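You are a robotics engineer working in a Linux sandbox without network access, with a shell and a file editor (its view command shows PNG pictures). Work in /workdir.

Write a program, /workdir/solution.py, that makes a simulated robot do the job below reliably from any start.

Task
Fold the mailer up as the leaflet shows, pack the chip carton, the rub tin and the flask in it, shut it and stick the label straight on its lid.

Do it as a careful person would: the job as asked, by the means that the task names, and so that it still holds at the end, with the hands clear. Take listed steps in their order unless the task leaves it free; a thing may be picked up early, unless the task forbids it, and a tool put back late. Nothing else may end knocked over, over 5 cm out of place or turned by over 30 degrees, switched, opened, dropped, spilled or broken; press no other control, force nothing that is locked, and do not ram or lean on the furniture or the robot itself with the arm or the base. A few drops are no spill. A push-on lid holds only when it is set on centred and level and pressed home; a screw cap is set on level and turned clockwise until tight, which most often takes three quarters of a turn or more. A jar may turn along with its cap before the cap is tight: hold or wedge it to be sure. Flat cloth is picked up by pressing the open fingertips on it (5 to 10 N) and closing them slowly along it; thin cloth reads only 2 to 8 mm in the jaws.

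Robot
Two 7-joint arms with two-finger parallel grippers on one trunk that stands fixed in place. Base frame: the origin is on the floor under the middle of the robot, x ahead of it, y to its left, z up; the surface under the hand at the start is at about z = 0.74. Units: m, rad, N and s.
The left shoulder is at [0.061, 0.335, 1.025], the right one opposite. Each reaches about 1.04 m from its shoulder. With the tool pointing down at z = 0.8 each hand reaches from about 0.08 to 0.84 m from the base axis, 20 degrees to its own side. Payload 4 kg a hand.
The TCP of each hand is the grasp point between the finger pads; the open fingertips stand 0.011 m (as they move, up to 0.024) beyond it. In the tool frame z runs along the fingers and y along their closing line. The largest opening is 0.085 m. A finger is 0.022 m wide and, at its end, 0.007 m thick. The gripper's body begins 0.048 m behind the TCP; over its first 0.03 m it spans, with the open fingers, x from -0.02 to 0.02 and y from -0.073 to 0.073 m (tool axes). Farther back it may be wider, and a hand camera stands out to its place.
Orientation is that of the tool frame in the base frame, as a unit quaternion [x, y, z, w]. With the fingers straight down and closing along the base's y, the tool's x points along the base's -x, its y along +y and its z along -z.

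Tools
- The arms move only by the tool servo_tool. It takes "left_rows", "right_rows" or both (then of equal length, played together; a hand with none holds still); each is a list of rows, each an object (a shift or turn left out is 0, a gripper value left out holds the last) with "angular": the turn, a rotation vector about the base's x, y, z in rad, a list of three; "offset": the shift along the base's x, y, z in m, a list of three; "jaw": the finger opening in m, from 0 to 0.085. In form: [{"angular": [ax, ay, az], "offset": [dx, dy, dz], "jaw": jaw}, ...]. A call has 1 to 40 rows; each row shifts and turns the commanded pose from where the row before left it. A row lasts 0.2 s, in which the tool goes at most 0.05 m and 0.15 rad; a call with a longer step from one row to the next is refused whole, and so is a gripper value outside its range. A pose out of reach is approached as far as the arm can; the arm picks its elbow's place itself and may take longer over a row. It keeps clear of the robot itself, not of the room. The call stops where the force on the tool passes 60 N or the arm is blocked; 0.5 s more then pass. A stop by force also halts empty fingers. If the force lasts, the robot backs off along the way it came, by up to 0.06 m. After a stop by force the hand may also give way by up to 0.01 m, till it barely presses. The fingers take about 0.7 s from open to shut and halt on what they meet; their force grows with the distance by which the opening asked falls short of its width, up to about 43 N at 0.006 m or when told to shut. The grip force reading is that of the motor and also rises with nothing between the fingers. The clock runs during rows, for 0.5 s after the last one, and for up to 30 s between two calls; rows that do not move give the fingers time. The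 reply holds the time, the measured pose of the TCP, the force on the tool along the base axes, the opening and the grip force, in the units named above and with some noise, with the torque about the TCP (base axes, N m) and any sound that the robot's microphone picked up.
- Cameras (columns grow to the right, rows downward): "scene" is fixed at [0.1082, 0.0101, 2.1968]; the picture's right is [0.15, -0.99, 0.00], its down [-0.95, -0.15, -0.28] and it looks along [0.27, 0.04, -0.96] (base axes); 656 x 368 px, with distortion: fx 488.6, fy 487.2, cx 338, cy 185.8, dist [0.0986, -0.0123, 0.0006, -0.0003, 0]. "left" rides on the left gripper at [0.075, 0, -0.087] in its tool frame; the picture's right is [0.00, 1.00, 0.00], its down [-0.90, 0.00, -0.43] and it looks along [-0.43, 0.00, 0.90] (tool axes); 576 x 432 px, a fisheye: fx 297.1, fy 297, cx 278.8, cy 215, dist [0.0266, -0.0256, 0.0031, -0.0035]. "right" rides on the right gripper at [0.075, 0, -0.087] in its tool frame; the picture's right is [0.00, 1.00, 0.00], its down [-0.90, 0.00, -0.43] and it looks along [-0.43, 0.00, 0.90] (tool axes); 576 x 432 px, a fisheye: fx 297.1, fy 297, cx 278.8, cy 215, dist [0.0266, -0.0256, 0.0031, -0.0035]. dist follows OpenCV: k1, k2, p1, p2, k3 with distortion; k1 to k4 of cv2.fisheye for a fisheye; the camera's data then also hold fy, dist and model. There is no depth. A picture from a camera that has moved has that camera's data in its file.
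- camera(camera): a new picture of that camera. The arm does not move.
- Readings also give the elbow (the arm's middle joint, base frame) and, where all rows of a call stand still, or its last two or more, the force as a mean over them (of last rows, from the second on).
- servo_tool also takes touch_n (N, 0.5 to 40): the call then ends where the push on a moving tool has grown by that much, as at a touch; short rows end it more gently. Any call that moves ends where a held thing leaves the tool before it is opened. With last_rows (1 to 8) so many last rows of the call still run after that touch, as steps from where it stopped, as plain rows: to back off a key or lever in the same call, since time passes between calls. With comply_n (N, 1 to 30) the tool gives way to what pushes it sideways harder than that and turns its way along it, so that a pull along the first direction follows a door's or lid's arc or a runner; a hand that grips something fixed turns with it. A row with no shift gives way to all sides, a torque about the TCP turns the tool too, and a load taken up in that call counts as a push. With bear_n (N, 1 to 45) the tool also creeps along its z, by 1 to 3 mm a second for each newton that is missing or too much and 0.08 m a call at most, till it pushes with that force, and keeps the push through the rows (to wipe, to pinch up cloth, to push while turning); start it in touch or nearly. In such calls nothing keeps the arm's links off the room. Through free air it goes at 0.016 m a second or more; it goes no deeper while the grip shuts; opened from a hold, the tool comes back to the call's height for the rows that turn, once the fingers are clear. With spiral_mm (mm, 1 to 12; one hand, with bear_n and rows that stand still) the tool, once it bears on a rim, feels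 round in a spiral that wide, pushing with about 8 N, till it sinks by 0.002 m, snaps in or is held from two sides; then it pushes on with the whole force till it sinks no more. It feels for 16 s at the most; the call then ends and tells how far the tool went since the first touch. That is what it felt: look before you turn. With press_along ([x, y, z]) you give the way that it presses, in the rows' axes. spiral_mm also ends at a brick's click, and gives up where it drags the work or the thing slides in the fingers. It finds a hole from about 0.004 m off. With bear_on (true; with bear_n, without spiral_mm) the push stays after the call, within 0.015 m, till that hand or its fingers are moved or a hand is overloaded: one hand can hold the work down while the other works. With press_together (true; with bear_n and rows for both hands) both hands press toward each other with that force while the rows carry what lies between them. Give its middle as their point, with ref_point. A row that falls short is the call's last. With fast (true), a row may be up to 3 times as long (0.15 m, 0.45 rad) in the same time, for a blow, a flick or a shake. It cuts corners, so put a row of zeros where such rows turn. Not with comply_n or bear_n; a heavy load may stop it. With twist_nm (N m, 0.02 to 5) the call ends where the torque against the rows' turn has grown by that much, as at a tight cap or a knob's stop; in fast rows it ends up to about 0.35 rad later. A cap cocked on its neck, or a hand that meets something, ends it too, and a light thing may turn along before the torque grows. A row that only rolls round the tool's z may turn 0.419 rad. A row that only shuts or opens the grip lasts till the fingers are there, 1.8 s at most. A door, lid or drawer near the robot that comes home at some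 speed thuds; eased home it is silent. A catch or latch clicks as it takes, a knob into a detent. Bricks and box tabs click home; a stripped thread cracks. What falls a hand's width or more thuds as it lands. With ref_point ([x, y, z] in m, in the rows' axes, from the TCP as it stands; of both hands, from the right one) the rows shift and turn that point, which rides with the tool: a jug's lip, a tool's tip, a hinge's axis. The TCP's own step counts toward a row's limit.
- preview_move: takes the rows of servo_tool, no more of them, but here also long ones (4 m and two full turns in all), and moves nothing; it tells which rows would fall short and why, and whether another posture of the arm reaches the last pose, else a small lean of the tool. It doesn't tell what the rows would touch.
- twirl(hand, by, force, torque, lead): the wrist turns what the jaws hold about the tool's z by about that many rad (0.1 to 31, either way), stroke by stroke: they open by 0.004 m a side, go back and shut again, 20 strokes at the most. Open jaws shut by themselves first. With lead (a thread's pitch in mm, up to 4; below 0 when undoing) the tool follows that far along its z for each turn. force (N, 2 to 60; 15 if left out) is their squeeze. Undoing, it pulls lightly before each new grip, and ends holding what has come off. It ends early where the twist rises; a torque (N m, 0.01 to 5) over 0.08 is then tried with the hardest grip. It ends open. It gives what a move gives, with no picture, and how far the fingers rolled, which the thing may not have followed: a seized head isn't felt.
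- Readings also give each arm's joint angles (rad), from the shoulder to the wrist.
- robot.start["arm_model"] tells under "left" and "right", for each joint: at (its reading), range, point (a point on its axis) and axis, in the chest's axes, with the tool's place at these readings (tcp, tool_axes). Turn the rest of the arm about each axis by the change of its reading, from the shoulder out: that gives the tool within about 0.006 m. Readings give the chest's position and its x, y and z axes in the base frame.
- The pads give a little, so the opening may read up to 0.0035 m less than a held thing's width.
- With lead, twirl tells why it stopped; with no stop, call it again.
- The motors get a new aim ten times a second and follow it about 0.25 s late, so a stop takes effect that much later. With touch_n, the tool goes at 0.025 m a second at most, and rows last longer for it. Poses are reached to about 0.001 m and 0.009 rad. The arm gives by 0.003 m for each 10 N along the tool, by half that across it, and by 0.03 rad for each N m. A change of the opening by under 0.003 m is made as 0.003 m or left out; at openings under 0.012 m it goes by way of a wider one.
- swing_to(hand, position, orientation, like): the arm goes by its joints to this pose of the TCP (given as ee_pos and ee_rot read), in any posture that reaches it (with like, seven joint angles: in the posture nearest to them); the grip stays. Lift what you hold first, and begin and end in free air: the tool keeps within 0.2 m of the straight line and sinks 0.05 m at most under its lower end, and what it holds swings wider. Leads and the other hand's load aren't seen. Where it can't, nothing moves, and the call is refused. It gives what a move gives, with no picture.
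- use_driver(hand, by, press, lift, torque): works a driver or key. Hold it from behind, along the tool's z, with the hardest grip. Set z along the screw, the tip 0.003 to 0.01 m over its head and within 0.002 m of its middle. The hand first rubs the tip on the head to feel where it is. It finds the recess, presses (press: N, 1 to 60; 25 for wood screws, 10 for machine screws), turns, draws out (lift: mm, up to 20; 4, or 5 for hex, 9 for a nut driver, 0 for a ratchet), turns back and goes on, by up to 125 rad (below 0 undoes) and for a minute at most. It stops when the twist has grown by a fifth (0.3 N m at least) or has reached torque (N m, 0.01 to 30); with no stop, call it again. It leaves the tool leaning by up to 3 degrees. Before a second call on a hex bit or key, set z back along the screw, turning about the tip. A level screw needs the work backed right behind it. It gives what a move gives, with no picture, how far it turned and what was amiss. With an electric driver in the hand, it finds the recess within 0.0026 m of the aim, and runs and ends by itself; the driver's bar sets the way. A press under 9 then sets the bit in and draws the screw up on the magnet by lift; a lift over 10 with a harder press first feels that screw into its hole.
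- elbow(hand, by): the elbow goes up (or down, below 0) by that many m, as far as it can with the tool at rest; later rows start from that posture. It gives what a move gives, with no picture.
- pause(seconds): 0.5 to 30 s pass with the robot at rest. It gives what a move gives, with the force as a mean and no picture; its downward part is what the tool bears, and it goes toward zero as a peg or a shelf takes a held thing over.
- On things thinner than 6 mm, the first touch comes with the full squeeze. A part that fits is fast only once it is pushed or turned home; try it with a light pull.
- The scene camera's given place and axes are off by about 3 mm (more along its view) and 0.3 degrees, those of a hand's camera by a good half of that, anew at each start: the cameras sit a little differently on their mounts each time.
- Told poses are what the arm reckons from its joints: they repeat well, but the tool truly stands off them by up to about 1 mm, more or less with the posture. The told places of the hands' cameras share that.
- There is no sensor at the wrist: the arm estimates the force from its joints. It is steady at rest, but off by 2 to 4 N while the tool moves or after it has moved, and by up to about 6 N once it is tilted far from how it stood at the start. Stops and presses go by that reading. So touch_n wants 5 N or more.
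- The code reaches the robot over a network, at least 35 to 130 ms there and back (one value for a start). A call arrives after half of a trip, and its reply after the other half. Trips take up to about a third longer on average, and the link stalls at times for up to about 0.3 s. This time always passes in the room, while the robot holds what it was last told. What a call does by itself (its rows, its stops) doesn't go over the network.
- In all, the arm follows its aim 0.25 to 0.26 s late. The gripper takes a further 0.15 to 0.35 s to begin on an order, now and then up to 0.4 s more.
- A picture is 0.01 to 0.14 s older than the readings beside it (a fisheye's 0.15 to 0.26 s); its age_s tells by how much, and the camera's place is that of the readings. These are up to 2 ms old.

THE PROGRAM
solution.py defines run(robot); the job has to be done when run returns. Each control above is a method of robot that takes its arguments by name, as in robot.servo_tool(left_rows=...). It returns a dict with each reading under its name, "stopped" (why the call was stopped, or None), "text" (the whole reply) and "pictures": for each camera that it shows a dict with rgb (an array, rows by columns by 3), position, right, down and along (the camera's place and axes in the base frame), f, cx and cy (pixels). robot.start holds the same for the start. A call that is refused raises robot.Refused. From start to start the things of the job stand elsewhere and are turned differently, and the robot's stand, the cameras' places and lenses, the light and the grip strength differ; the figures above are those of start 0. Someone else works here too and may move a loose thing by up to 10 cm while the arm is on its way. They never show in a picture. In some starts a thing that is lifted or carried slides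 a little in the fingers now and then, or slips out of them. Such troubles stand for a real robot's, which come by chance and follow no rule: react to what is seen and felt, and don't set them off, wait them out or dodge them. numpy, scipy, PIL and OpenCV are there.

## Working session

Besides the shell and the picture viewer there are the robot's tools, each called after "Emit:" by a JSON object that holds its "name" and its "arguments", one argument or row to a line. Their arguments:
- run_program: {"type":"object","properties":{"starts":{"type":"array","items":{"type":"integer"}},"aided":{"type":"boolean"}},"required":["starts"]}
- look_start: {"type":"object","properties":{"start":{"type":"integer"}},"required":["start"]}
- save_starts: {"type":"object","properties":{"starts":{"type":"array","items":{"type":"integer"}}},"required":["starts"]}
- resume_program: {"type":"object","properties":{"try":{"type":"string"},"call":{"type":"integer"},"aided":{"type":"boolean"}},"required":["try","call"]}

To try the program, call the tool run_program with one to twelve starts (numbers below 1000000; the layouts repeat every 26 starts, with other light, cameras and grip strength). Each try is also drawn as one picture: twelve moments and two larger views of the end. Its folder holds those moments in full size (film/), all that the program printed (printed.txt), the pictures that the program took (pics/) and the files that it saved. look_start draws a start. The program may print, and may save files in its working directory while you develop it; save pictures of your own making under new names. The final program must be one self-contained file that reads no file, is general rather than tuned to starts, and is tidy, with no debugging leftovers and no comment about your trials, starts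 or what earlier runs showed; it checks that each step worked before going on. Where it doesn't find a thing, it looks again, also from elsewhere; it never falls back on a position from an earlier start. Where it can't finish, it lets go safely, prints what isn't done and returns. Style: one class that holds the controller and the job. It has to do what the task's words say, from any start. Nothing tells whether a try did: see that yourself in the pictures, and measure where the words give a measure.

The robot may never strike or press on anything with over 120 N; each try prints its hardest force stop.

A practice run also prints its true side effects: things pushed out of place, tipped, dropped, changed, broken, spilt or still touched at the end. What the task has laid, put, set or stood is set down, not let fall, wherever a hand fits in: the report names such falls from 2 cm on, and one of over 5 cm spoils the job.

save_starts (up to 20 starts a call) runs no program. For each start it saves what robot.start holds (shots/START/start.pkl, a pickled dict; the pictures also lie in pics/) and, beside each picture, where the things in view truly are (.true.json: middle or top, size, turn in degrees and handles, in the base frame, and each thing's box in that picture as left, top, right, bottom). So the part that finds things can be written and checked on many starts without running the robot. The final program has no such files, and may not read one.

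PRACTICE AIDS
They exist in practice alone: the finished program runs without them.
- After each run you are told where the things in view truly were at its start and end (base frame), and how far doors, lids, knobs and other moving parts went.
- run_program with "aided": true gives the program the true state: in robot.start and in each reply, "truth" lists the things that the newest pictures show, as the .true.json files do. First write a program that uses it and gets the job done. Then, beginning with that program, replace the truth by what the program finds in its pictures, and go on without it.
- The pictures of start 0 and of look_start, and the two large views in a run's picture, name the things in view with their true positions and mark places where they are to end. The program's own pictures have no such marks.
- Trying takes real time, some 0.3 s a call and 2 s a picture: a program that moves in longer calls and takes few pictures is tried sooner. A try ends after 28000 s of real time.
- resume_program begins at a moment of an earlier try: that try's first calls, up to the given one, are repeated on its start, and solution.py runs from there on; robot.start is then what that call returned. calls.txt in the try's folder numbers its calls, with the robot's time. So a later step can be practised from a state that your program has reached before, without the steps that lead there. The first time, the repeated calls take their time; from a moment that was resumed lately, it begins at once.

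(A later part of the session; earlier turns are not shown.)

View /workdir/pics/m.png

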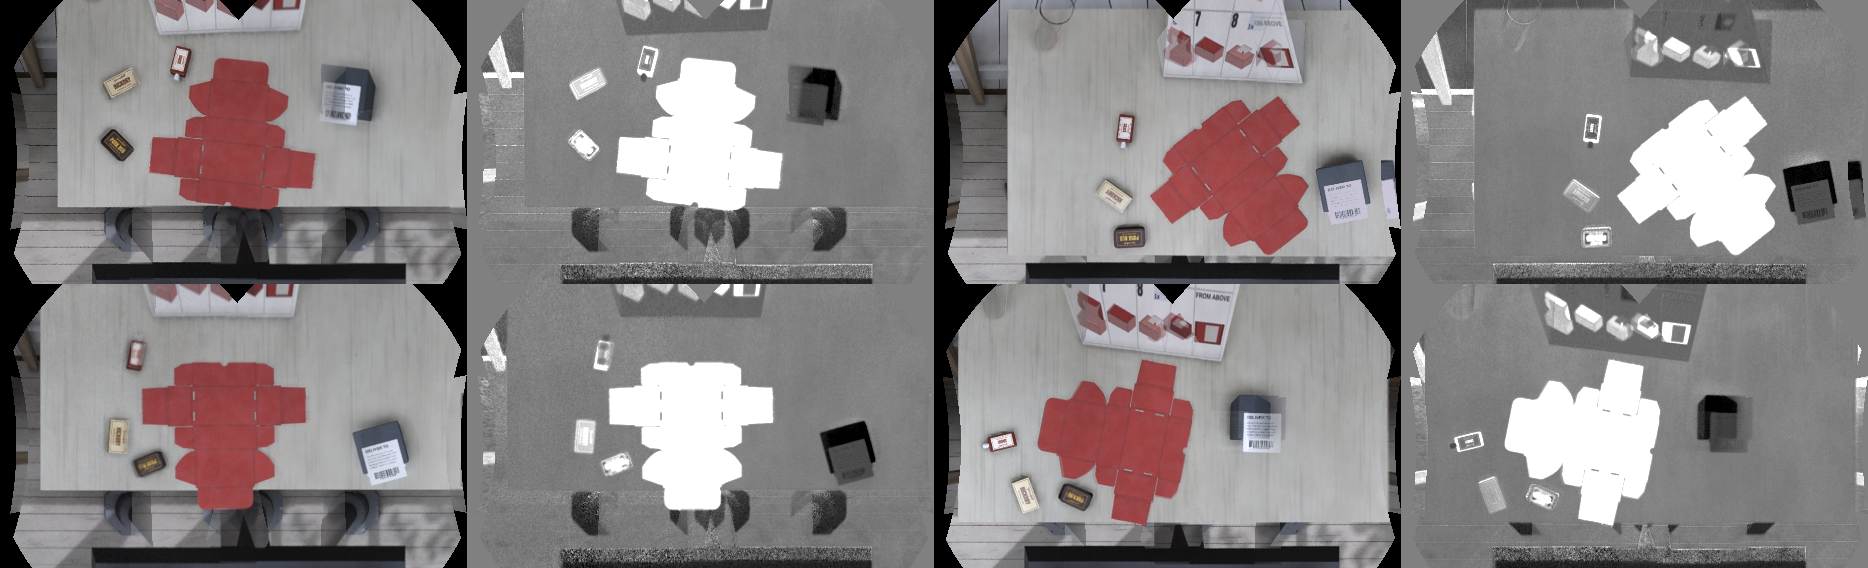

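```bash
cd /workdir; ls; ls dev; wc -l dev/*.py; cat dev/core.py
```

```text
dev
geo.py
pics
runs
shots
solution.py
start0
L
base0.py
clear.py
core.py
core_old.py
dry.py
mk.sh
mont.py
ops.py
ops_old.py
swv.py
tiles.py
util.py
   26 dev/base0.py
   49 dev/clear.py
  269 dev/core.py
  326 dev/core_old.py
   30 dev/dry.py
    8 dev/mont.py
  241 dev/ops.py
   44 dev/ops_old.py
   25 dev/swv.py
   21 dev/tiles.py
   23 dev/util.py
 1062 total
import time, pickle
import numpy as np
import cv2
from scipy.spatial.transform import Rotation as Rot
np.set_printoptions(precision=4,suppress=True,linewidth=200)

HANDS = {-1: "left", 1: "right"}
SIDE = {"left": -1, "right": 1}
X, Y, Z = np.eye(3)
LIMITS = np.array([3.054, 2.199, 3.054, 2.53, 3.054, 2.042, 3.054])
LOG=open('log.txt','w')
def log(*a):
    print(*a,file=LOG,flush=True)
def fmt(v,n=0): return ','.join('%.*f'%(n,x) for x in v)
def vec(*a): return np.array(a,float)
def turn(axis, degrees):
    return Rot.from_rotvec(np.radians(degrees) * np.asarray(axis, float)).as_matrix()
def unit(v):
    v = np.asarray(v, float)
    return v / np.linalg.norm(v)
def tool(z, x):
    z = unit(z); x = unit(np.asarray(x) - z * np.dot(x, z))
    return np.column_stack([x, np.cross(z, x), z])
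def lean(camera, u=0.0, v=0.0):
    """tool pointing down, its wrist leaning by u and v degrees toward +x and +y"""
    return tool(-vec(np.tan(np.radians(u)), np.tan(np.radians(v)), 1), camera)
def tip_length(jaw):
    return 0.011 + 0.93 * (np.sqrt(0.0571 ** 2 - (0.0376 - (0.085 - jaw) / 2) ** 2) - 0.043)
def sind(a): return np.sin(np.radians(a))
def cosd(a): return np.cos(np.radians(a))
def span(a,b,step=6): return np.linspace(a,b,int(abs(b-a)/step)+2)
FINGER=np.array([(x,y,z) for x in (-0.011,0.011) for y,z in ((0,0),(0.007,0),(0.012,-0.005))])
SHUT=np.vstack([FINGER,FINGER*[1,-1,1]])

def posture(hand, p, R, swivel, flip=1):
    s = SIDE[hand]
    S = np.array([0.06, -0.33 * s, 1.025])
    d = p - 0.3096 * R[:, 2] - S
    D = np.linalg.norm(d); L1, L2 = 0.4208, 0.3143
    if D > L1 + L2 - 0.004 or D<0.2: return None
    n = d / D
    up = unit(Z - n * n[2]); out = s * np.cross(n, up)
    a = (L1 ** 2 - L2 ** 2 + D * D) / (2 * D)
    E = a * n + np.sqrt(L1 ** 2 - a * a) * (np.cos(swivel) * up + np.sin(swivel) * out)
    a1, a2 = np.arctan2(E[1], E[0]), np.arccos(E[2] / L1)
    M = Rot.from_euler("ZY", [a1, a2]).as_matrix()
    b = M.T @ (d - E) / L2
    a3, a4 = np.arctan2(b[1], b[0]), np.arccos(np.clip(b[2], -1, 1))
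    M = M @ Rot.from_euler("ZY", [a3, a4]).as_matrix()
    W = M.T @ R @ np.diag([-1.0, -1.0, 1.0])
    a6 = flip * np.arccos(np.clip(W[2, 2], -1, 1))
    a5, a7 = np.arctan2(flip * W[1, 2], flip * W[0, 2]), np.arctan2(flip * W[2, 1], -flip * W[2, 0])
    return np.array([s * a1, a2, -s * a3, a4, -s * a5, a6, -s * a7])

def rodrigues(a,t):
    K=np.array([[0,-a[2],a[1]],[a[2],0,-a[0]],[-a[1],a[0],0]]); return np.eye(3)+np.sin(t)*K+(1-np.cos(t))*K@K

class Core:
    def __init__(self, robot):
        self.robot = robot
        self.now = robot.start
        self.model = robot.start.get('arm_model') or ARM_MODEL
        self.aim = {h: self.pose(h) for h in SIDE}
        self.jaw = {h: self.now[h + "_opening"] if self.now[h + "_opening"]>0.012 else 0.0 for h in SIDE}
        self.T={}; self.calls=0
        self.note(robot.start)
        if 'mailer' not in self.T: self.pic('scene')
        self.T.setdefault('mailer',dict(centre=[0.541,0.03,0.741],yaw=-90,tilt=0))
        self.frame()

    # ---- truth
    def note(self, r):
        if 'truth' not in r: return
        for t in self.T.values(): t['old']=True
        for t in r['truth']: self.T[t['name'].replace('mailer ','')]=dict(t)
        if hasattr(self,'M'):
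            for w,sg in (('back',1),('front',-1)):
                if self.T.get(w+' wall',{'old':1}).get('old'):
                    for n in ('left %s ear'%w,'right %s ear'%w):
                        t=self.T.get(n)
                        if t and not t.get('old'):
                            a=np.array(t['axis']); th=np.degrees(np.arctan2(a[2],sg*a@self.M[:,1]))%180
                            self.T[w+' wall']=dict(now=th if th<175 else 0)
    def frame(self):
        m=self.T['mailer']; self.C=np.array(m['centre']); self.C[2]=0.74
        self.yaw=m['yaw']; self.M=turn(Z,m['yaw'])
    def angles(self,all=False):
        ab=lambda n:''.join(w[0] for w in n.split())
        last=self.__dict__.setdefault('last',{}); out=[]
        for n,t in sorted(self.T.items()):
            if 'now' in t and (abs(t['now']-last.get(n,0))>1.4 or all and abs(t['now'])>1.4):
                last[n]=t['now']; out.append('%s=%d%s'%(ab(n),round(t['now']),'?'*t.get('old',0)))
        m=self.T['mailer']; d=self.M.T@(np.array(m['centre'])-self.C-[0,0,0.001])*1000; a=(m['yaw']-self.yaw+180)%360-180
        if np.abs(d).max()>1.4 or a or m['tilt']: out.append('M%s(%s) y%d t%d'%('?'*m.get('old',0),fmt(d,0),a,m['tilt']))
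        return ' '.join(out)
    def report(self, tag, hands):
        r=self.now; self.note(r); self.calls+=1
        seen=self.__dict__.setdefault('seen',{h:np.zeros(3) for h in SIDE})
        hands=list(hands)+[h for h in SIDE if h not in hands and np.abs(self.force(h)-seen[h]).max()>4]
        for h in hands: seen[h]=self.force(h)
        extra=[l for l in r['text'].split('\n') if not l.startswith(('stopped','left_','right_','chest','time','left joints','right joints','stops so'))]+[k+str(r[k]) for k in r if 'sound' in k]
        log('%d %.0fs'%(self.calls,r['time']),tag,*['%s(%s) e(%s) F(%s)'%(h[0],fmt(self.tip(h)*1000),fmt(self.M.T@(self.pose(h)[0]-self.aim[h][0])*1000),fmt(self.force(h)))+(' o%.0f'%(r[h+'_opening']*1000) if r[h+'_opening']>0.0005 else '')+(' g%.0f'%r[h+'_gripper_force'] if r[h+'_opening']>0.0005 and r[h+'_gripper_force']>2 else '') for h in hands],('TOUCH' if 'as much as was asked' in (r['stopped'] or '') else (r['stopped'] or '').split(';')[0][8:120]),*extra,'|',self.angles())
    def pic(self, c):
        r=self.robot.camera(camera=c); self.note(r); self.calls+=1
        if hasattr(self,'M'): log(self.calls,'pic',c,self.angles(True))
        return r['pictures'][c]

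    # ---- state
    def pose(self, hand):
        return np.array(self.now[hand + "_ee_pos"]), Rot.from_quat(self.now[hand + "_ee_rot"]).as_matrix()
    def force(self, hand):
        return self.M.T@self.now[hand + "_contact_force"]
    def tip(self,h):
        p,R=self.pose(h); return self.M.T@(p+R[:,2]*tip_length(self.now[h+'_opening'])-self.C)
    def here(self,h):
        p,R=self.aim[h]; j=self.jaw[h]; return self.M.T@(p+R[:,2]*tip_length(j)-self.C), self.M.T@R, j
    def world(self,tip,R,jaw):
        return self.C+self.M@(tip-R[:,2]*tip_length(jaw)), self.M@R, jaw
    def chain(self,hand,q):
        m=self.model[hand]; R,t=np.eye(3),vec(0,0,1.025); P=[];A=[]
        for at,p,a,qi in zip(m['at'],m['point'],m['axis'],q):
            p,a=np.array(p),unit(a); P.append(R@p+t); A.append(R@a)
            Ri=rodrigues(a,qi-at); t=t+R@(p-Ri@p); R=R@Ri
        p=R@m['tcp']+t; P=np.array(P);A=np.array(A)
        return p,R@np.array(m['tool_axes']).T,np.vstack([np.cross(A,p-P).T,A.T]),P
    def swivel(self,hand,q=None):
        P=self.chain(hand,self.now[hand+'_joint angles'] if q is None else q)[3]; s=SIDE[hand]; S=vec(0.06,-0.33*s,1.025); n=unit(P[5]-S); up=unit(Z-n*n[2]); e=P[3]-S
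        return np.degrees(np.arctan2(e@(s*np.cross(n,up)),e@up))
    def follow(self,hand,path,q=None):
        """joint angles along a path of world poses"""
        q=np.array(self.now[hand+'_joint angles'] if q is None else q); out=[]
        for p,R,_ in path:
            for _ in range(12):
                p1,R1,J,_=self.chain(hand,q); e=np.r_[p-p1,Rot.from_matrix(R@R1.T).as_rotvec()]
                if np.abs(e).max()<0.004: break
                d=J.T@np.linalg.solve(J@J.T+1e-4*np.eye(6),e); q=q+d/max(1,np.abs(d).max()/0.25)
            out.append(q)
        return np.array(out)

    # ---- motion
    def rows(self, hand, path, speed, spin):
        p0, R0 = self.aim[hand]; out = []
        for p,R,jaw in path:
            d, a = p - p0, Rot.from_matrix(R @ R0.T).as_rotvec()
            n = max(1, int(np.ceil(max(np.linalg.norm(d) / (0.2 * speed), np.linalg.norm(a) / (0.2 * spin)) - 1e-6)))
            for i in range(1,n+1):
                out.append(dict(offset=(d / n).tolist(), angular=(a / n).tolist(), jaw=float(np.clip(self.jaw[hand]+(jaw-self.jaw[hand])*i/n,0,0.085))))
            p0, R0, self.jaw[hand] = p, R, jaw
        self.aim[hand]=(p0,R0)
        return out
    def move(self, paths, speed=0.22, spin=0.7, tag='', **kw):
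        rows = {h:self.rows(h,[self.world(*w) for w in path],speed,spin) for h,path in paths.items()}
        n = max(map(len, rows.values()))
        for h in rows: rows[h] += [{"offset":[0,0,0]}] * (n - len(rows[h]))
        i=0
        while i<n:
            self.now = self.robot.servo_tool(**{h + "_rows": r[i:i + 40] for h, r in rows.items()}, **kw)
            bad = self.now["stopped"] or "out of reach" in self.now["text"]
            if bad and 'left the tool' in (self.now['stopped'] or ''):
                import re
                log('   resumed after:',self.now['stopped'][:60]); self.calls+=1
                i+=int(re.search(r'row (\d+)',self.now['stopped']).group(1)); bad=False
                for h,r in rows.items():
                    p,R=self.aim[h]
                    for row in r[i:][::-1]: p,R=p-row['offset'],Rot.from_rotvec(row.get('angular',[0,0,0])).as_matrix().T@R
                    p1,R1=self.pose(h); r.insert(i,dict(offset=np.clip(p-p1,-0.028,0.028).tolist(),angular=np.clip(Rot.from_matrix(R@R1.T).as_rotvec(),-0.085,0.085).tolist()))
                n+=1; continue
            if bad: break
            i+=40; self.calls+=i<n
        self.report(tag, list(rows))
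        if 'out of reach' in self.now['text']:
            log(*[(h,self.now[h+'_joint angles']) for h in rows]); raise RuntimeError('reach')
        if bad or 'bear_n' in kw or 'comply_n' in kw:
            for h in rows: self.sync(h)
        return not bad
    def run(self,h,path,speed=0.22,tag='',**kw): return self.move({h:path},speed,tag=tag,**kw)
    def shift(self,h,d=0.0,speed=0.22,tag='',jaw=None,**kw):
        p,R,j=self.here(h); return self.run(h,[(p+d,R,j if jaw is None else jaw)],speed,tag,**kw)
    def grip(self,h,jaw,tag='grip'):
        self.now=self.robot.servo_tool(**{h+'_rows':[dict(jaw=float(jaw))]}); self.jaw[h]=jaw; self.report(tag,[h])
    def sync(self,h): self.aim[h]=(self.pose(h)[0],self.aim[h][1])
    def pause(self,s,h):
        self.now=self.robot.pause(seconds=s); self.report('pause',[h])
    def strain(self,hand,q):
        """how far the joint angles of a motion come into their margins"""
        over=np.maximum(np.abs(q)-LIMITS+[0.2,0.1,0.2,0.06,0.3,0.08,0.3],0).max(0).sum()+max(0,0.3-q[:,3].min())
        sw=[self.swivel(hand,x) for x in q[::3]]
        return over+max(0,-22-min(sw),max(sw)-68)/60
    def routes(self,start,goal,top):
        (p0,R0,j0),(p,R,jaw)=start,goal
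        a=np.r_[p0[:2],max(p0[2],top)]; b=np.r_[p[:2],max(p[2],top)]
        ax=np.cross(R0[:,2],R[:,2]); ang=np.arctan2(np.linalg.norm(ax),R0[:,2]@R[:,2]); ax=ax/(np.linalg.norm(ax)+1e-12)
        D=(rodrigues(ax,ang)@R0).T@R; roll=np.arctan2(D[1,0],D[0,0])
        for r in (roll,roll-2*np.pi*np.sign(roll)):
            if abs(r)>5.6: continue
            n=int(max(np.hypot(r,ang)/0.28,np.linalg.norm(b-a)/0.088))+1
            yield [(a+(b-a)*t,rodrigues(ax,ang*t)@R0@rodrigues(Z,r*t),jaw if t else j0) for t in np.linspace(0,1,n+1)]+[goal]
    def best_route(self,hand,start,q,goal,top,then):
        tried=[(self.strain(hand,self.follow(hand,[self.world(*w) for w in path+list(then)],q))+0.0005*len(path),path) for path in self.routes(start,goal,top)]
        return min(tried,key=lambda t:t[0])
    def travel(self,hand,goal,top=0.12,then=(),tag='travel'):
        then=list(then)[::2]
        cost,path=self.best_route(hand,self.here(hand),None,goal,top,then)
        if cost>0.05:
            s=SIDE[hand]; spot=vec(s*0.27,-0.04,0.17); R=tool(-Z,goal[1][:,0]*[1,1,0]+1e-3*X); options=[]
            for sw in (25,40,10,55,-5):
                for roll in (0,60,-60):
                    rest=(spot,turn(Z,roll)@R,self.jaw[hand]); q=posture(hand,*self.world(*rest)[:2],np.radians(sw))
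                    if q is not None: options.append((self.best_route(hand,rest,q,goal,top,then)[0]+0.0003*abs(sw-25),rest,q))
            better,rest,q=min(options,key=lambda t:t[0])
            log('   cost %.2f, via rest %.2f sw%d'%(cost,better,self.swivel(hand,q)))
            if better<cost-0.04:
                ways=[]
                for roll in (0,45,-45,90,-90,180):
                    for way in self.routes(self.here(hand),(spot,turn(Z,roll)@rest[1],rest[2]),top):
                        j=self.follow(hand,[self.world(*w) for w in way]); ways.append((10*self.strain(hand,j)+np.abs(j[-1]-q).max(),way))
                self.run(hand,min(ways,key=lambda t:t[0])[1],tag='to rest')
                self.swing(hand,rest,q)
                path=self.best_route(hand,self.here(hand),None,goal,top,then)[1]
        self.run(hand,path,tag=tag)
        if np.linalg.norm(self.pose(hand)[0]-self.aim[hand][0])>0.003: self.sync(hand)
        log('   q',fmt(self.now[hand+'_joint angles'],1),'sw%d'%self.swivel(hand))
    def swing(self, hand, goal, q):
        p,R,_=self.world(*goal)
        self.now = self.robot.swing_to(hand=hand, position=p.tolist(), orientation=Rot.from_matrix(R).as_quat().tolist(), like=q.tolist())
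        self.aim[hand] = (p, R)
        self.report('swing', [hand])
    def bear(self,h,want,zero,tries=2):
        """steps the aim until the force on the tool is the wanted one"""
        for _ in range(tries):
            lack=np.nan_to_num(want-(self.force(h)-zero))
            if np.abs(lack).max()<2.5: break
            self.shift(h,-np.clip(lack*[0.0005,0.0006,0.00055],-0.012,0.012),0.06,'bear')
    def hold(self,h,u,v,R,want,top=0.12,jaw=0.085):
        self.travel(h,(vec(u,v,0.008),R,jaw),top); self.sync(h); zero=self.force(h)
        self.shift(h,-0.014*Z,0.05,'down')
        self.bear(h,want,zero)
    def unhold(self,h,up=0.05):
        p,R,j=self.here(h); t=self.tip(h)
        self.run(h,[(t+0.002*Z,R,j),(t+up*Z,R,j)],tag='unhold'); self.sync(h)
ARM_MODEL={'left': {'at': [0.14067, 0.1138, 0.46321, 1.62769, -0.05184, 1.41127, -2.81365], 'point': [[0.06, 0.33, -0.1284], [0.0608, 0.3353, 0.0], [0.0853, 0.3383, 0.209], [0.111, 0.3289, 0.4177], [0.3078, 0.3892, 0.3845], [0.4069, 0.4227, 0.3677], [0.4071, 0.4225, 0.2003]], 'axis': [[0.0, 0.0, -1.0], [0.1402, 0.9901, 0.0], [0.1124, -0.0159, 0.9935], [-0.3142, 0.948, 0.0507], [0.9348, 0.3182, -0.158], [-0.3223, 0.9466, -0.0004], [0.001, -0.0001, -1.0]], 'tcp': [0.4072, 0.4225, 0.0582], 'tool_axes': [[-1.0, -0.0003, -0.001], [-0.0003, 1.0, -0.0001], [0.001, -0.0001, -1.0]]}, 'right': {'at': [0.84544, 0.43965, -0.0103, 1.42384, 0.00419, 1.27723, 2.28446], 'point': [[0.06, -0.33, -0.1284], [0.064, -0.3336, 0.0], [0.1282, -0.2708, 0.1904], [0.1828, -0.1996, 0.3808], [0.3088, -0.0447, 0.3206], [0.3752, 0.032, 0.2901], [0.3751, 0.0323, 0.1226]], 'axis': [[0.0, 0.0, 1.0], [-0.7482, 0.6634, 0.0], [-0.2824, -0.3185, -0.9049], [-0.7544, 0.6564, 0.0044], [-0.6276, -0.7231, 0.2886], [-0.7552, 0.6555, 0.0004], [-0.0002, -0.0008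, 1.0]], 'tcp': [0.3751, 0.0324, -0.0194], 'tool_axes': [[-1.0, 0.0012, -0.0002], [0.0012, 1.0, 0.0008], [0.0002, 0.0008, -1.0]]}}

def mirrored(half): return half+[(-u,v) for u,v in half[::-1]]
def panels():
    """name: (parent, point on the crease, direction away from it, outline), all in the flat blank"""
    P={'base':(None,None,None,mirrored([(0.0983,-0.059),(0.0983,0.059)])),
       'front':('base',(0,-0.059),-Y,mirrored([(0.096,-0.059),(0.096,-0.1293)])),
       'back':('base',(0,0.059),Y,mirrored([(0.096,0.059),(0.096,0.1301)])),
       'lid':('back',(0,0.1301),Y,mirrored([(0.088,0.1301),(0.088,0.2446)])),
       'tuck':('lid',(0,0.2446),Y,mirrored([(0.083,0.2446),(0.083,0.285),(0.076,0.302),(0.06,0.3085)]))}
    for s,side in HANDS.items():
        f=lambda pts,t=1:[(s*u,t*v) for u,v in pts]
        strip=lambda a,b,va,vb:f([(a,-va),(b,-vb),(b,vb),(a,va)])
        for t,wall in ((-1,'front'),(1,'back')):
            P[f'{side} {wall} ear']=(wall,(s*0.095,0),s*X,f([(0.095,0.1275),(0.125,0.125),(0.149,0.112),(0.149,0.066),(0.145,0.062),(0.095,0.062)],t))
        P[side+' outer']=('base',(s*0.0983,0),s*X,strip(0.0983,0.1693,0.0603,0.0603))
        P[side+' top']=(side+' outer',(s*0.1693,0),s*X,strip(0.1693,0.1762,0.0603,0.0563))
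        P[side+' inner']=(side+' top',(s*0.1762,0),s*X,strip(0.1762,0.2445,0.0563,0.053))
        P[side+' wing']=('lid',(s*0.087,0),s*X,f([(0.087,0.132),(0.105,0.138),(0.127,0.153),(0.148,0.181),(0.148,0.216),(0.087,0.237)]))
    return P
PANELS=panels()
def fold(angles):
    """name: (rotation, shift) that takes a panel from the flat blank to its place"""
    out={}
    for name,(parent,point,away,_) in PANELS.items():
        if parent is None: out[name]=np.eye(3),np.zeros(3); continue
        R,t=out[parent]; h=vec(*point,0.0015); r=rodrigues(np.cross(away,Z),np.radians(angles.get(name,0)))
        out[name]=R@r,t+R@(h-r@h)
    return out
```

```bash
cd /workdir; cat dev/ops.py
```

```text
nan=np.nan
def onface(hinge,out,up,angle,reach,R,shape=SHUT,gap=0.0015):
    """tip place at which the shape touches the underside of a flap turned from out toward up"""
    e=out*cosd(angle)+up*sind(angle); n=out*sind(angle)-up*cosd(angle)
    return hinge+reach*e+(gap+(shape@R.T@-n).max())*n

def prise(c,h,hinge,out,length,R,push,to=44,top=0.1):
    back=(SHUT[SHUT[:,2]==0]@R.T@-out).max()
    def P(a,press): return (hinge+(length-press)*(out*cosd(a)+Z*sind(a))+back*out+z0*Z,R,0.0)
    z0=0.006; c.travel(h,P(0,-0.006),top); c.sync(h); zero=c.force(h)
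    z0=-0.0008; press=0.003
    c.run(h,[P(0,-0.006),P(0,press)],0.03,'press')
    for _ in range(4):
        lack=push-(c.force(h)-zero)@out
        if lack<1.5: break
        press+=min(0.004,lack/2200); c.run(h,[P(0,press)],0.03,'press')
    c.run(h,[P(a,press) for a in span(2,to,4)],0.04,'prise')
    c.run(h,[P(a,press) for a in span(to,to/2,5)]+[P(to/2,-0.014)],0.06,'off')

def shove_path(hinge,out,reach,R,a0,a1):
    return [(onface(hinge,out,Z,a,reach,R(a)),R(a),0.0) for a in span(a0,a1)]

def overfold(c,h,hinge,out,R,a0,goal=161):
    c.run(h,shove_path(hinge,out,0.06,R,a0,158),0.08,'shove'); a=158; marks=np.arange(130,181)
    for _ in range(12):
        heights=[onface(hinge,out,Z,m,0.06,R(m))[2] for m in marks]
        now=np.interp(-c.tip(h)[2],-np.array(heights),marks); log('   at %.1f'%now)
        if now>goal-1: break
        if a-now<10 and a<goal+9:
            a=min(goal+9,a+max(1.5,11-(a-now))); c.run(h,shove_path(hinge,out,0.06,R,a,a),0.03,'more')
        else: c.pause(1,h)
    c.run(h,shove_path(hinge,out,0.06,R,goal+2,goal+2),0.03,'less'); c.pause(2,h)
    c.run(h,shove_path(hinge,out,0.06,R,goal,84),0.08,'back')

def front1(c):
    c.hold('right',0.03,0.035,lean(-Y,0,12),vec(0,4,32))
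    hinge=vec(-0.015,-0.059,0.0)
    prise(c,'left',hinge-0.01*X,-Y,0.0703,lean(X,0,-3),13)
    R=lambda a: lean(X,0,np.interp(a,[20,90],[-25,-10]))
    path=shove_path(hinge+0.0015*Z,-Y,0.058,R,22,105)
    c.run('left',[(path[0][0]-0.02*Y,)+path[0][1:]]+path,0.08,'shove')
    c.run('left',shove_path(hinge+0.0015*Z,-Y,0.058,R,105,45),0.1,'back')

def back1(c):
    h='left'; c.frame()
    prise(c,h,vec(-0.095,0.092,0),-X,0.054,lean(Y,-3,0),9)
    ear=lambda th,ep: turn(X,th)@turn(Y,ep)
    R0=tool(X*cosd(28)-Y*sind(28),Y); R=ear(0,55)@R0
    hinge=vec(-0.095,0.088,0.0015); e=lambda a: -X*cosd(a)+Z*sind(a)
    def P(a,d,j=0.03): return (hinge+0.054*e(a)-0.0015*e(a+90)-d*e(55)+e(145)*j/2,R,j)
    a=P(16,0.003)
    c.travel(h,(a[0]-0.012*X+0.03*Z,R,0.03),0)
    c.run(h,[(a[0]-0.012*X,R,0.03),a]+[P(16+39*t,0.003+0.025*t) for t in np.linspace(0,1,7)[1:]],0.06,'grab')
    c.run(h,[P(55,0.028,0.003)[:2]+(0.0,)],0.03,'pinch')
    c.unhold('right')
    c.hold('right',0.195,0.0,lean(X,10,0),vec(0,-3,34),top=0.06)
    H=vec(-0.095,0.059,0.0015); rel=ear(0,55).T@(c.here(h)[0]-H)
    def G(th,ep): return (H+ear(th,ep)@rel,ear(th,ep)@R0,0.0)
    ep=lambda th: np.interp(th,[20,85],[55,0])
    c.run(h,[G(t,ep(t)) for t in np.arange(5,126,5)],0.08,'stroke',spin=0.6)
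    c.pause(2,h)
    c.run(h,[G(t,0) for t in np.arange(120,64,-5)],0.06,'back',spin=0.6)
    c.grip(h,0.03)
    c.shift(h,-c.here(h)[1][:,2]*0.07,tag='up')
    hinge=vec(0.01,0.059,0.0015)
    R=lambda a: lean(X,*np.interp(a,[90,135],[1,0])*vec(-30,25))
    path=shove_path(hinge,Y,0.06,R,65,160); a=path[0]
    c.run(h,[(a[0]+0.06*Y-0.2*X,)+a[1:],(a[0]+0.06*Y,)+a[1:]],tag='behind')
    overfold(c,h,hinge,Y,R,65)
    p,R,j=c.here(h)
    c.run(h,[(p+0.03*Y,R,j),(p+0.03*Y-0.22*X,R,j),(vec(-0.24,-0.1,0.11),lean(X),j)],tag='away')

def front2(c):
    h='left'; hinge=vec(0.02,-0.059,0.0015); c.pic('scene'); c.frame()
    R=lambda a: lean(X,-10,np.interp(a,[50,90,130],[-20,-15,-10]))
    path=shove_path(hinge,-Y,0.06,R,35,160)
    c.travel(h,(path[0][0]-0.02*Y,)+path[0][1:],0.1)
    overfold(c,h,hinge,-Y,R,35)
    c.shift(h,0.06*Z)

def against(hinge,out,up,angle,length,overlap,R,shape=SHUT):
    """tip place at which the fingers touch the underside of a flap that is turned from out toward up"""
    e=out*cosd(angle)+up*sind(angle); n=out*sind(angle)-up*cosd(angle); f=-R[:,2]
    if f@n>=0 or f@e<0.3: return hinge+(length-overlap)*e+(0.0015+(shape@R.T@-n).max())*n
    g=unit(e*(f@e)+n*(f@n)); m=unit(n-g*(n@g)); edge=hinge+length*e+0.0015*n
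    side=(shape@R.T@-m).max()
    return edge+side*m-g*min(overlap,(edge[2]+side*m[2]-0.005)/max(g[2],1e-6))

def handle_pose(s,jaw=0.0): return (vec(s*0.05,-0.0605,0.044),lean(s*X,s*20,-2),jaw)
def handle(c,s):
    h=HANDS[s]; p,R,j=handle_pose(s,0.045)
    c.travel(h,(p-0.045*R[:,2]-0.003*Y,R,j),0.13); c.run(h,[(p-0.003*Y,R,j)],0.1,'down')
    c.run(h,[(p,R,0.02)],0.03,'close'); c.grip(h,0.0)
def unhandle(c,s):
    h=HANDS[s]; c.grip(h,0.03); c.shift(h,-0.06*c.here(h)[1][:,2],tag='up')

def back_ear_path(s,a0,a1):
    hinge=lambda a: vec(s*0.095,0.059,np.interp(a,[60,110],[0.015,0.03]))
    R=lambda a: lean(s*X,s*np.interp(a,[0,30,60,95,130,160],[40,42,45,32,15,5]),-np.interp(a,[-5,25,55,90,130,160],[-12,3,20,21,22,23]))
    return [(against(hinge(a),s*X,-Y,a,0.054,0.013,R(a)),R(a),0.0) for a in span(a0,a1,8)]
def front_ear_path(s,a0,a1):
    hinge=vec(s*0.095,-0.059,0.036)
    R=lambda a: lean(-Y,s*np.interp(a,[0,90,160],[5,8,5]),np.interp(a,[0,45,130,160],[-8,0,6,8]))
    return [(against(hinge,s*X,Y,a,0.054,0.013,R(a)),R(a),0.0) for a in span(a0,a1,8)]
def ears(c,s,to=158):
    h=HANDS[s]
    path=back_ear_path(s,-55,to); p,R,j=path[0]
    c.travel(h,(p+0.06*s*X+0.02*Y+0.03*Z,R,j),0.12,path)
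    c.run(h,[(p+0.02*Y,R,j)]+path,0.09,'back ear'); c.pause(4,h)
    c.run(h,back_ear_path(s,to,75),0.1,'ease')
    path=front_ear_path(s,-55,to); p,R,j=path[0]
    c.shift(h,0.07*Z); c.travel(h,(p-0.01*Y,R,j),0.1,path)
    c.run(h,path,0.09,'front ear'); c.pause(4,h)
    c.run(h,front_ear_path(s,to,75),0.1,'ease')

def fork(hinge,out,up,angle,length,overlap,R,toward,jaw):
    """pose in which the finger that is away from toward touches the underside of the flap"""
    k=np.sign(R[:,1]@toward); y=k*R[:,1]
    return against(hinge,out,up,angle,length,overlap,R,FINGER*[1,-k,1]),y
def chain_angles(t):
    a=np.interp(t,[0,20,60,115],[0,8,35,90]); b=np.interp(t,[0,20,60,115,180,254],[0,10,17,20,52,86]); return a,b,t-a-b
def chain_path(s,t0,t1):
    out=s*X; path=[]; e=lambda a: out*cosd(a)+Z*sind(a)
    for t in span(t0,t1,5):
        a,b,_=chain_angles(t); hinge=vec(s*0.0983,0,0.0015)+0.071*e(a)+0.0069*e(a+b)
        k=np.interp(t,[20,60,110,150,205,250],[30,30,20,12,10,-11]); R=lean(-Y,s*k,-6)
        reach=np.interp(t,[90,125,170,250],[0.048,0.057,0.057,0.051])
        pad,y=fork(hinge,out,Z,t,0.0683,0.0683-reach,R,out,0)
        jaw=(np.interp(t,[170,195],[0.108,0.1008])-0.037*sind(min(k,0))-s*pad[0])/(y@out)*np.interp(t,[135,172],[0,1])
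        path.append((pad+y*jaw/2,R,max(jaw,0)))
    return path
def lift_chain(c,s):
    h=HANDS[s]; out=s*X; hinge=vec(s*0.0983,0,0.0015)
    def P(a,press=None,dz=0):
        if press is None: press=np.interp(a,[0,8,20,45],[0.003,0.004,0.008,0.011])
        k=np.interp(a,[3,14],[2,30]); R=lean(-Y,s*k,-6); f=out*sind(k)+Z*cosd(k); m=out*cosd(k)-Z*sind(k)
        return (hinge+(0.1462-press)*(out*cosd(a)+Z*sind(a))+0.006*m-np.interp(a,[5,20],[0.0021,0.004])*f+dz*Z,R,0.0)
    c.travel(h,P(0,-0.007,0.006),0.1,[P(a) for a in (0,10,20,45)]+chain_path(s,20,250))
    c.run(h,[P(0,-0.007),P(0)],0.03,'press')
    c.run(h,[P(a) for a in span(1,14,1.5)],0.04,'prise')
    c.run(h,[P(a) for a in span(16,28,3)],0.06,'prise')
    c.run(h,[P(a) for a in span(30,48,3)],0.06,'prise')
    c.run(h,[P(a) for a in span(45,22,5)]+[P(22,-0.02)],0.08,'off')
def roll_chain(c,s):
    h=HANDS[s]; p,R,j=chain_path(s,20,21)[0]
    c.run(h,[(p+0.02*s*X+0.01*Z,R,j),(p+0.02*s*X,R,j)],0.1,'behind')
    c.run(h,chain_path(s,20,135),0.1,'roll')
    for a,b in ((135,175),(175,215),(215,250)): c.run(h,chain_path(s,a,b),0.04,'roll')
    seat(c,s)

def clamp(s,k,jaw,z=0.059,ask=None):
    """fork round the side wall, the outer pad's heel on its outside, the wrist leaning outward by k"""
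    R=lean(-Y,s*k,-6); y=R[:,1]*np.sign(R[0,1]*s)
    return (vec(s*0.0998,0,z)+0.037*R[:,2]-y*jaw/2,R,jaw if ask is None else ask)
def seat(c,s):
    h=HANDS[s]
    c.run(h,[clamp(s,-11+7*t,0.033-0.015*t,ask=0.031-0.019*t) for t in np.linspace(0,1,7)],0.03,'close')
    c.run(h,[clamp(s,-4+4*t,0.018-0.008*t,ask=0.012-0.012*t) for t in np.linspace(0,1,5)],0.03,'close')
    c.shift(h,-0.019*Z,0.02,'drag'); c.shift(h,0.01*Z,0.03)
    c.grip(h,0.025); c.shift(h,0.09*Z)
def carry(c,h,C,yaw):
    p,R,j=c.here(h); M=turn(Z,yaw); D=c.M.T@M; d=c.M.T@(np.r_[C,0.74]-c.C)
    c.run(h,[(p+0.002*Z,R,j),(d+D@p+0.002*Z,D@R,j),(d+D@p,D@R,j)],0.12,'carry')
    c.C=np.r_[C,0.74]; c.M=M; c.yaw=yaw
def pack(c,name,level):
    h='left'; t=c.T[name]; p=c.M.T@(np.array(t['centre'])-c.C); a=np.radians(t['yaw']-c.yaw); size=t['size']
    if size[0]<size[1]: a+=np.pi/2
    w=min(size[:2]); e=vec(np.cos(a),np.sin(a),0)
    if e@(-Y+0.5*X)<0: e=-e
    R=lean(e); j=w+0.024; p=p*[1,1,0]+0.006*e
    c.travel(h,(p+0.04*Z,R,j),0.1); c.run(h,[(p+0.003*Z,R,j)],0.1); z0=c.force(h)
    j=w-0.008; c.grip(h,j); c.shift(h,0.03*Z,0.1)
    R=lean(-Y); c.travel(h,(vec(-0.2,-0.035,0.035),R,j),0.035)
    c.run(h,[(vec(-0.2,-0.035,0.088),R,j),(vec(0,-0.03,0.088),R,j),(vec(0,-0.005,0.088),R,j),(vec(0,-0.005,0.012+level),R,j)],0.15)
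    c.shift(h,-0.015*Z,0.02,touch_n=6); c.grip(h,w+0.012)
    c.run(h,[(vec(0,-0.005,0.1),R,w+0.012),(vec(0,-0.03,0.1),R,w+0.012),(vec(-0.2,-0.035,0.1),R,w+0.012)])

def tuck_pose(s,T,jaw=0.0,out=0.0,lid=0.0):
    H=vec(0,0.06,0.0726); L=turn(X,lid); F=turn(X,T); R=lean(s*X,s*62)
    return (H+L@(0.1145*Z+F@(vec(s*0.05,0,0.04)-out*R[:,2])),L@F@R,jaw)
def pinch_tuck(c,s):
    h=HANDS[s]
    c.travel(h,tuck_pose(s,0,0.05,0.06),0.2,[tuck_pose(s,T) for T in range(0,110,10)])
    c.run(h,[tuck_pose(s,0,0.05)],0.1); c.run(h,[tuck_pose(s,0,0.02)],0.03); c.grip(h,0)
def wing_path(s,a0,a1):
    hinge=vec(s*0.087,0.06,0.138)
    R=lambda a: lean(s*X,s*np.interp(a,[0,60,100,140,175],[50,50,40,25,15]),-np.interp(a,[0,45,90,130,175],[-5,10,20,30,38]))
    return [(against(hinge,s*X,-Y,a,0.061,0.014,R(a)),R(a),0.0) for a in span(a0,a1,8)]
def wing(c,s):
    h=HANDS[s]; path=wing_path(s,-15,177); p,R,j=path[0]
    c.travel(h,(p+0.05*s*X+0.01*Y+0.02*Z,R,j),0.16,path)
    c.run(h,[(p+0.01*Y,R,j)]+path,0.09,'wing'); c.pause(4,h)
    c.run(h,wing_path(s,177,85),0.1,'ease'); c.shift(h,0.08*s*X-0.03*Y)
def roll_tuck(c,s):
    h=HANDS[s]
    c.run(h,[tuck_pose(s,T) for T in span(0,106)],0.1,'roll'); c.pause(5,h)
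    c.run(h,[tuck_pose(s,T) for T in span(106,55)],0.1,'unroll')
    c.grip(h,0.025); c.run(h,[tuck_pose(s,55,0.025,0.07)])

def roof(L,T,rf=0.044,rb=0.04):
    """points on the outside of the tuck and of the lid"""
    A=turn(X,L); B=turn(X,L+T); ridge=vec(0,0.06,0.0726)+A@(0.1145*Z)
    return ridge+B@vec(0,0.0015,rf), ridge+A@vec(0,0.0015,-rb)
def straddle(s,front,k,jaw):
    """front fingertip at a place, the wrist leaning back by k"""
    y=vec(0,cosd(k),-sind(k)); return (front+y*jaw/2,lean(s*X,0,k),jaw)
def tuck_path(s,t0,t1):
    path=[]
    for T in span(t0,t1,3):
        L=np.interp(T,[40,49,60,72,85,100,113],[0,0,25,40,49,53,55]); f,b=roof(L,T); d=b-f
        k=min(np.degrees(np.arctan2(-d[2],d[1])),np.interp(T,[50,72],[-18,8]))
        path.append(straddle(s,f,k,min(0.085,np.linalg.norm(d)+np.interp(T,[70,85],[0.02,0]))))
    return path
def both(s,f,b):
    d=b-f; return straddle(s,f,np.degrees(np.arctan2(-d[2],d[1])),np.linalg.norm(d))
def shut(c,s):
    h=HANDS[s]; path=tuck_path(s,40,113); p,R,j=path[0]
    c.travel(h,(p+0.02*Z,R,j),0.25,path)
    c.run(h,tuck_path(s,40,72),0.06,'tuck'); c.run(h,tuck_path(s,72,95),0.04,'tuck'); c.run(h,tuck_path(s,95,113),0.04,'tuck'); c.pic(h)
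    c.run(h,[both(s,*roof(L,113)) for L in span(55,63,2)],0.03,'enter'); c.pic(h)
    path=[]; p,R,j0=c.here(h); k0=np.degrees(np.arctan2(-R[1,2],-R[2,2]))
    for L in span(63,90,2):
        b=roof(L,113)[1]; k=np.interp(L,[63,80],[k0,0]); jaw=np.interp(L,[63,76],[j0,0.085])
        path.append(straddle(s,b-vec(0,cosd(k),-sind(k))*jaw,k,jaw))
    c.run(h,path[:8],0.03,'shut'); c.run(h,path[8:],0.03,'shut'); c.shift(h,-0.004*Z,0.02,'press'); c.pic(h)
    c.shift(h,0.01*Z,0.02); c.shift(h,0.06*Z,0.05); c.pic(h)

def label_grip(phi,slope,edge,back=0.0,jaw=0.0,tilt=0.0):
    """pinch on the label's near edge (its middle at edge), the label sloping down away from it"""
    d=vec(-sind(phi),cosd(phi),0); R=tool(d*cosd(tilt)-Z*sind(tilt),np.cross(Z,d)); S=turn(X,-slope)
    tip=vec(np.interp(phi,[20,45,90],[0,0.028,0.028]),0.019-0.011*sind(phi),0)
    return (edge+S@(tip-back*R[:,2]),S@R,jaw)
def setframe(c,t):
    c.C=vec(*t['centre'][:2],0.74); c.yaw=t['yaw']; c.M=turn(Z,c.yaw)
def take_label(c,phi):
    h='right'; setframe(c,c.T['label']); e=vec(0,-0.048,0.075)
    G=lambda *a,**k: label_grip(phi,*a,**k)
    peel=[G(35*t,e+vec(0,0.014*t*t,0.045*t),tilt=8*(1-t)) for t in np.linspace(0,1,6)]+[G(35,e+vec(0,0.02,0.09))]
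    c.travel(h,G(0,e,0.04,0.024,8),0.14,[G(0,e,0,0.024,8)]+peel)
    c.run(h,[G(0,e,0,0.024,8)],0.06); c.pic(h); c.grip(h,0); log(c.T['label'])
    c.run(h,peel[:4],0.03,'peel'); c.pic('scene'); log(c.T['label']); c.run(h,peel[4:],0.03,'peel'); c.pic('scene'); c.pic(h); log(c.T['label'],c.T.get('label feeder'))
```

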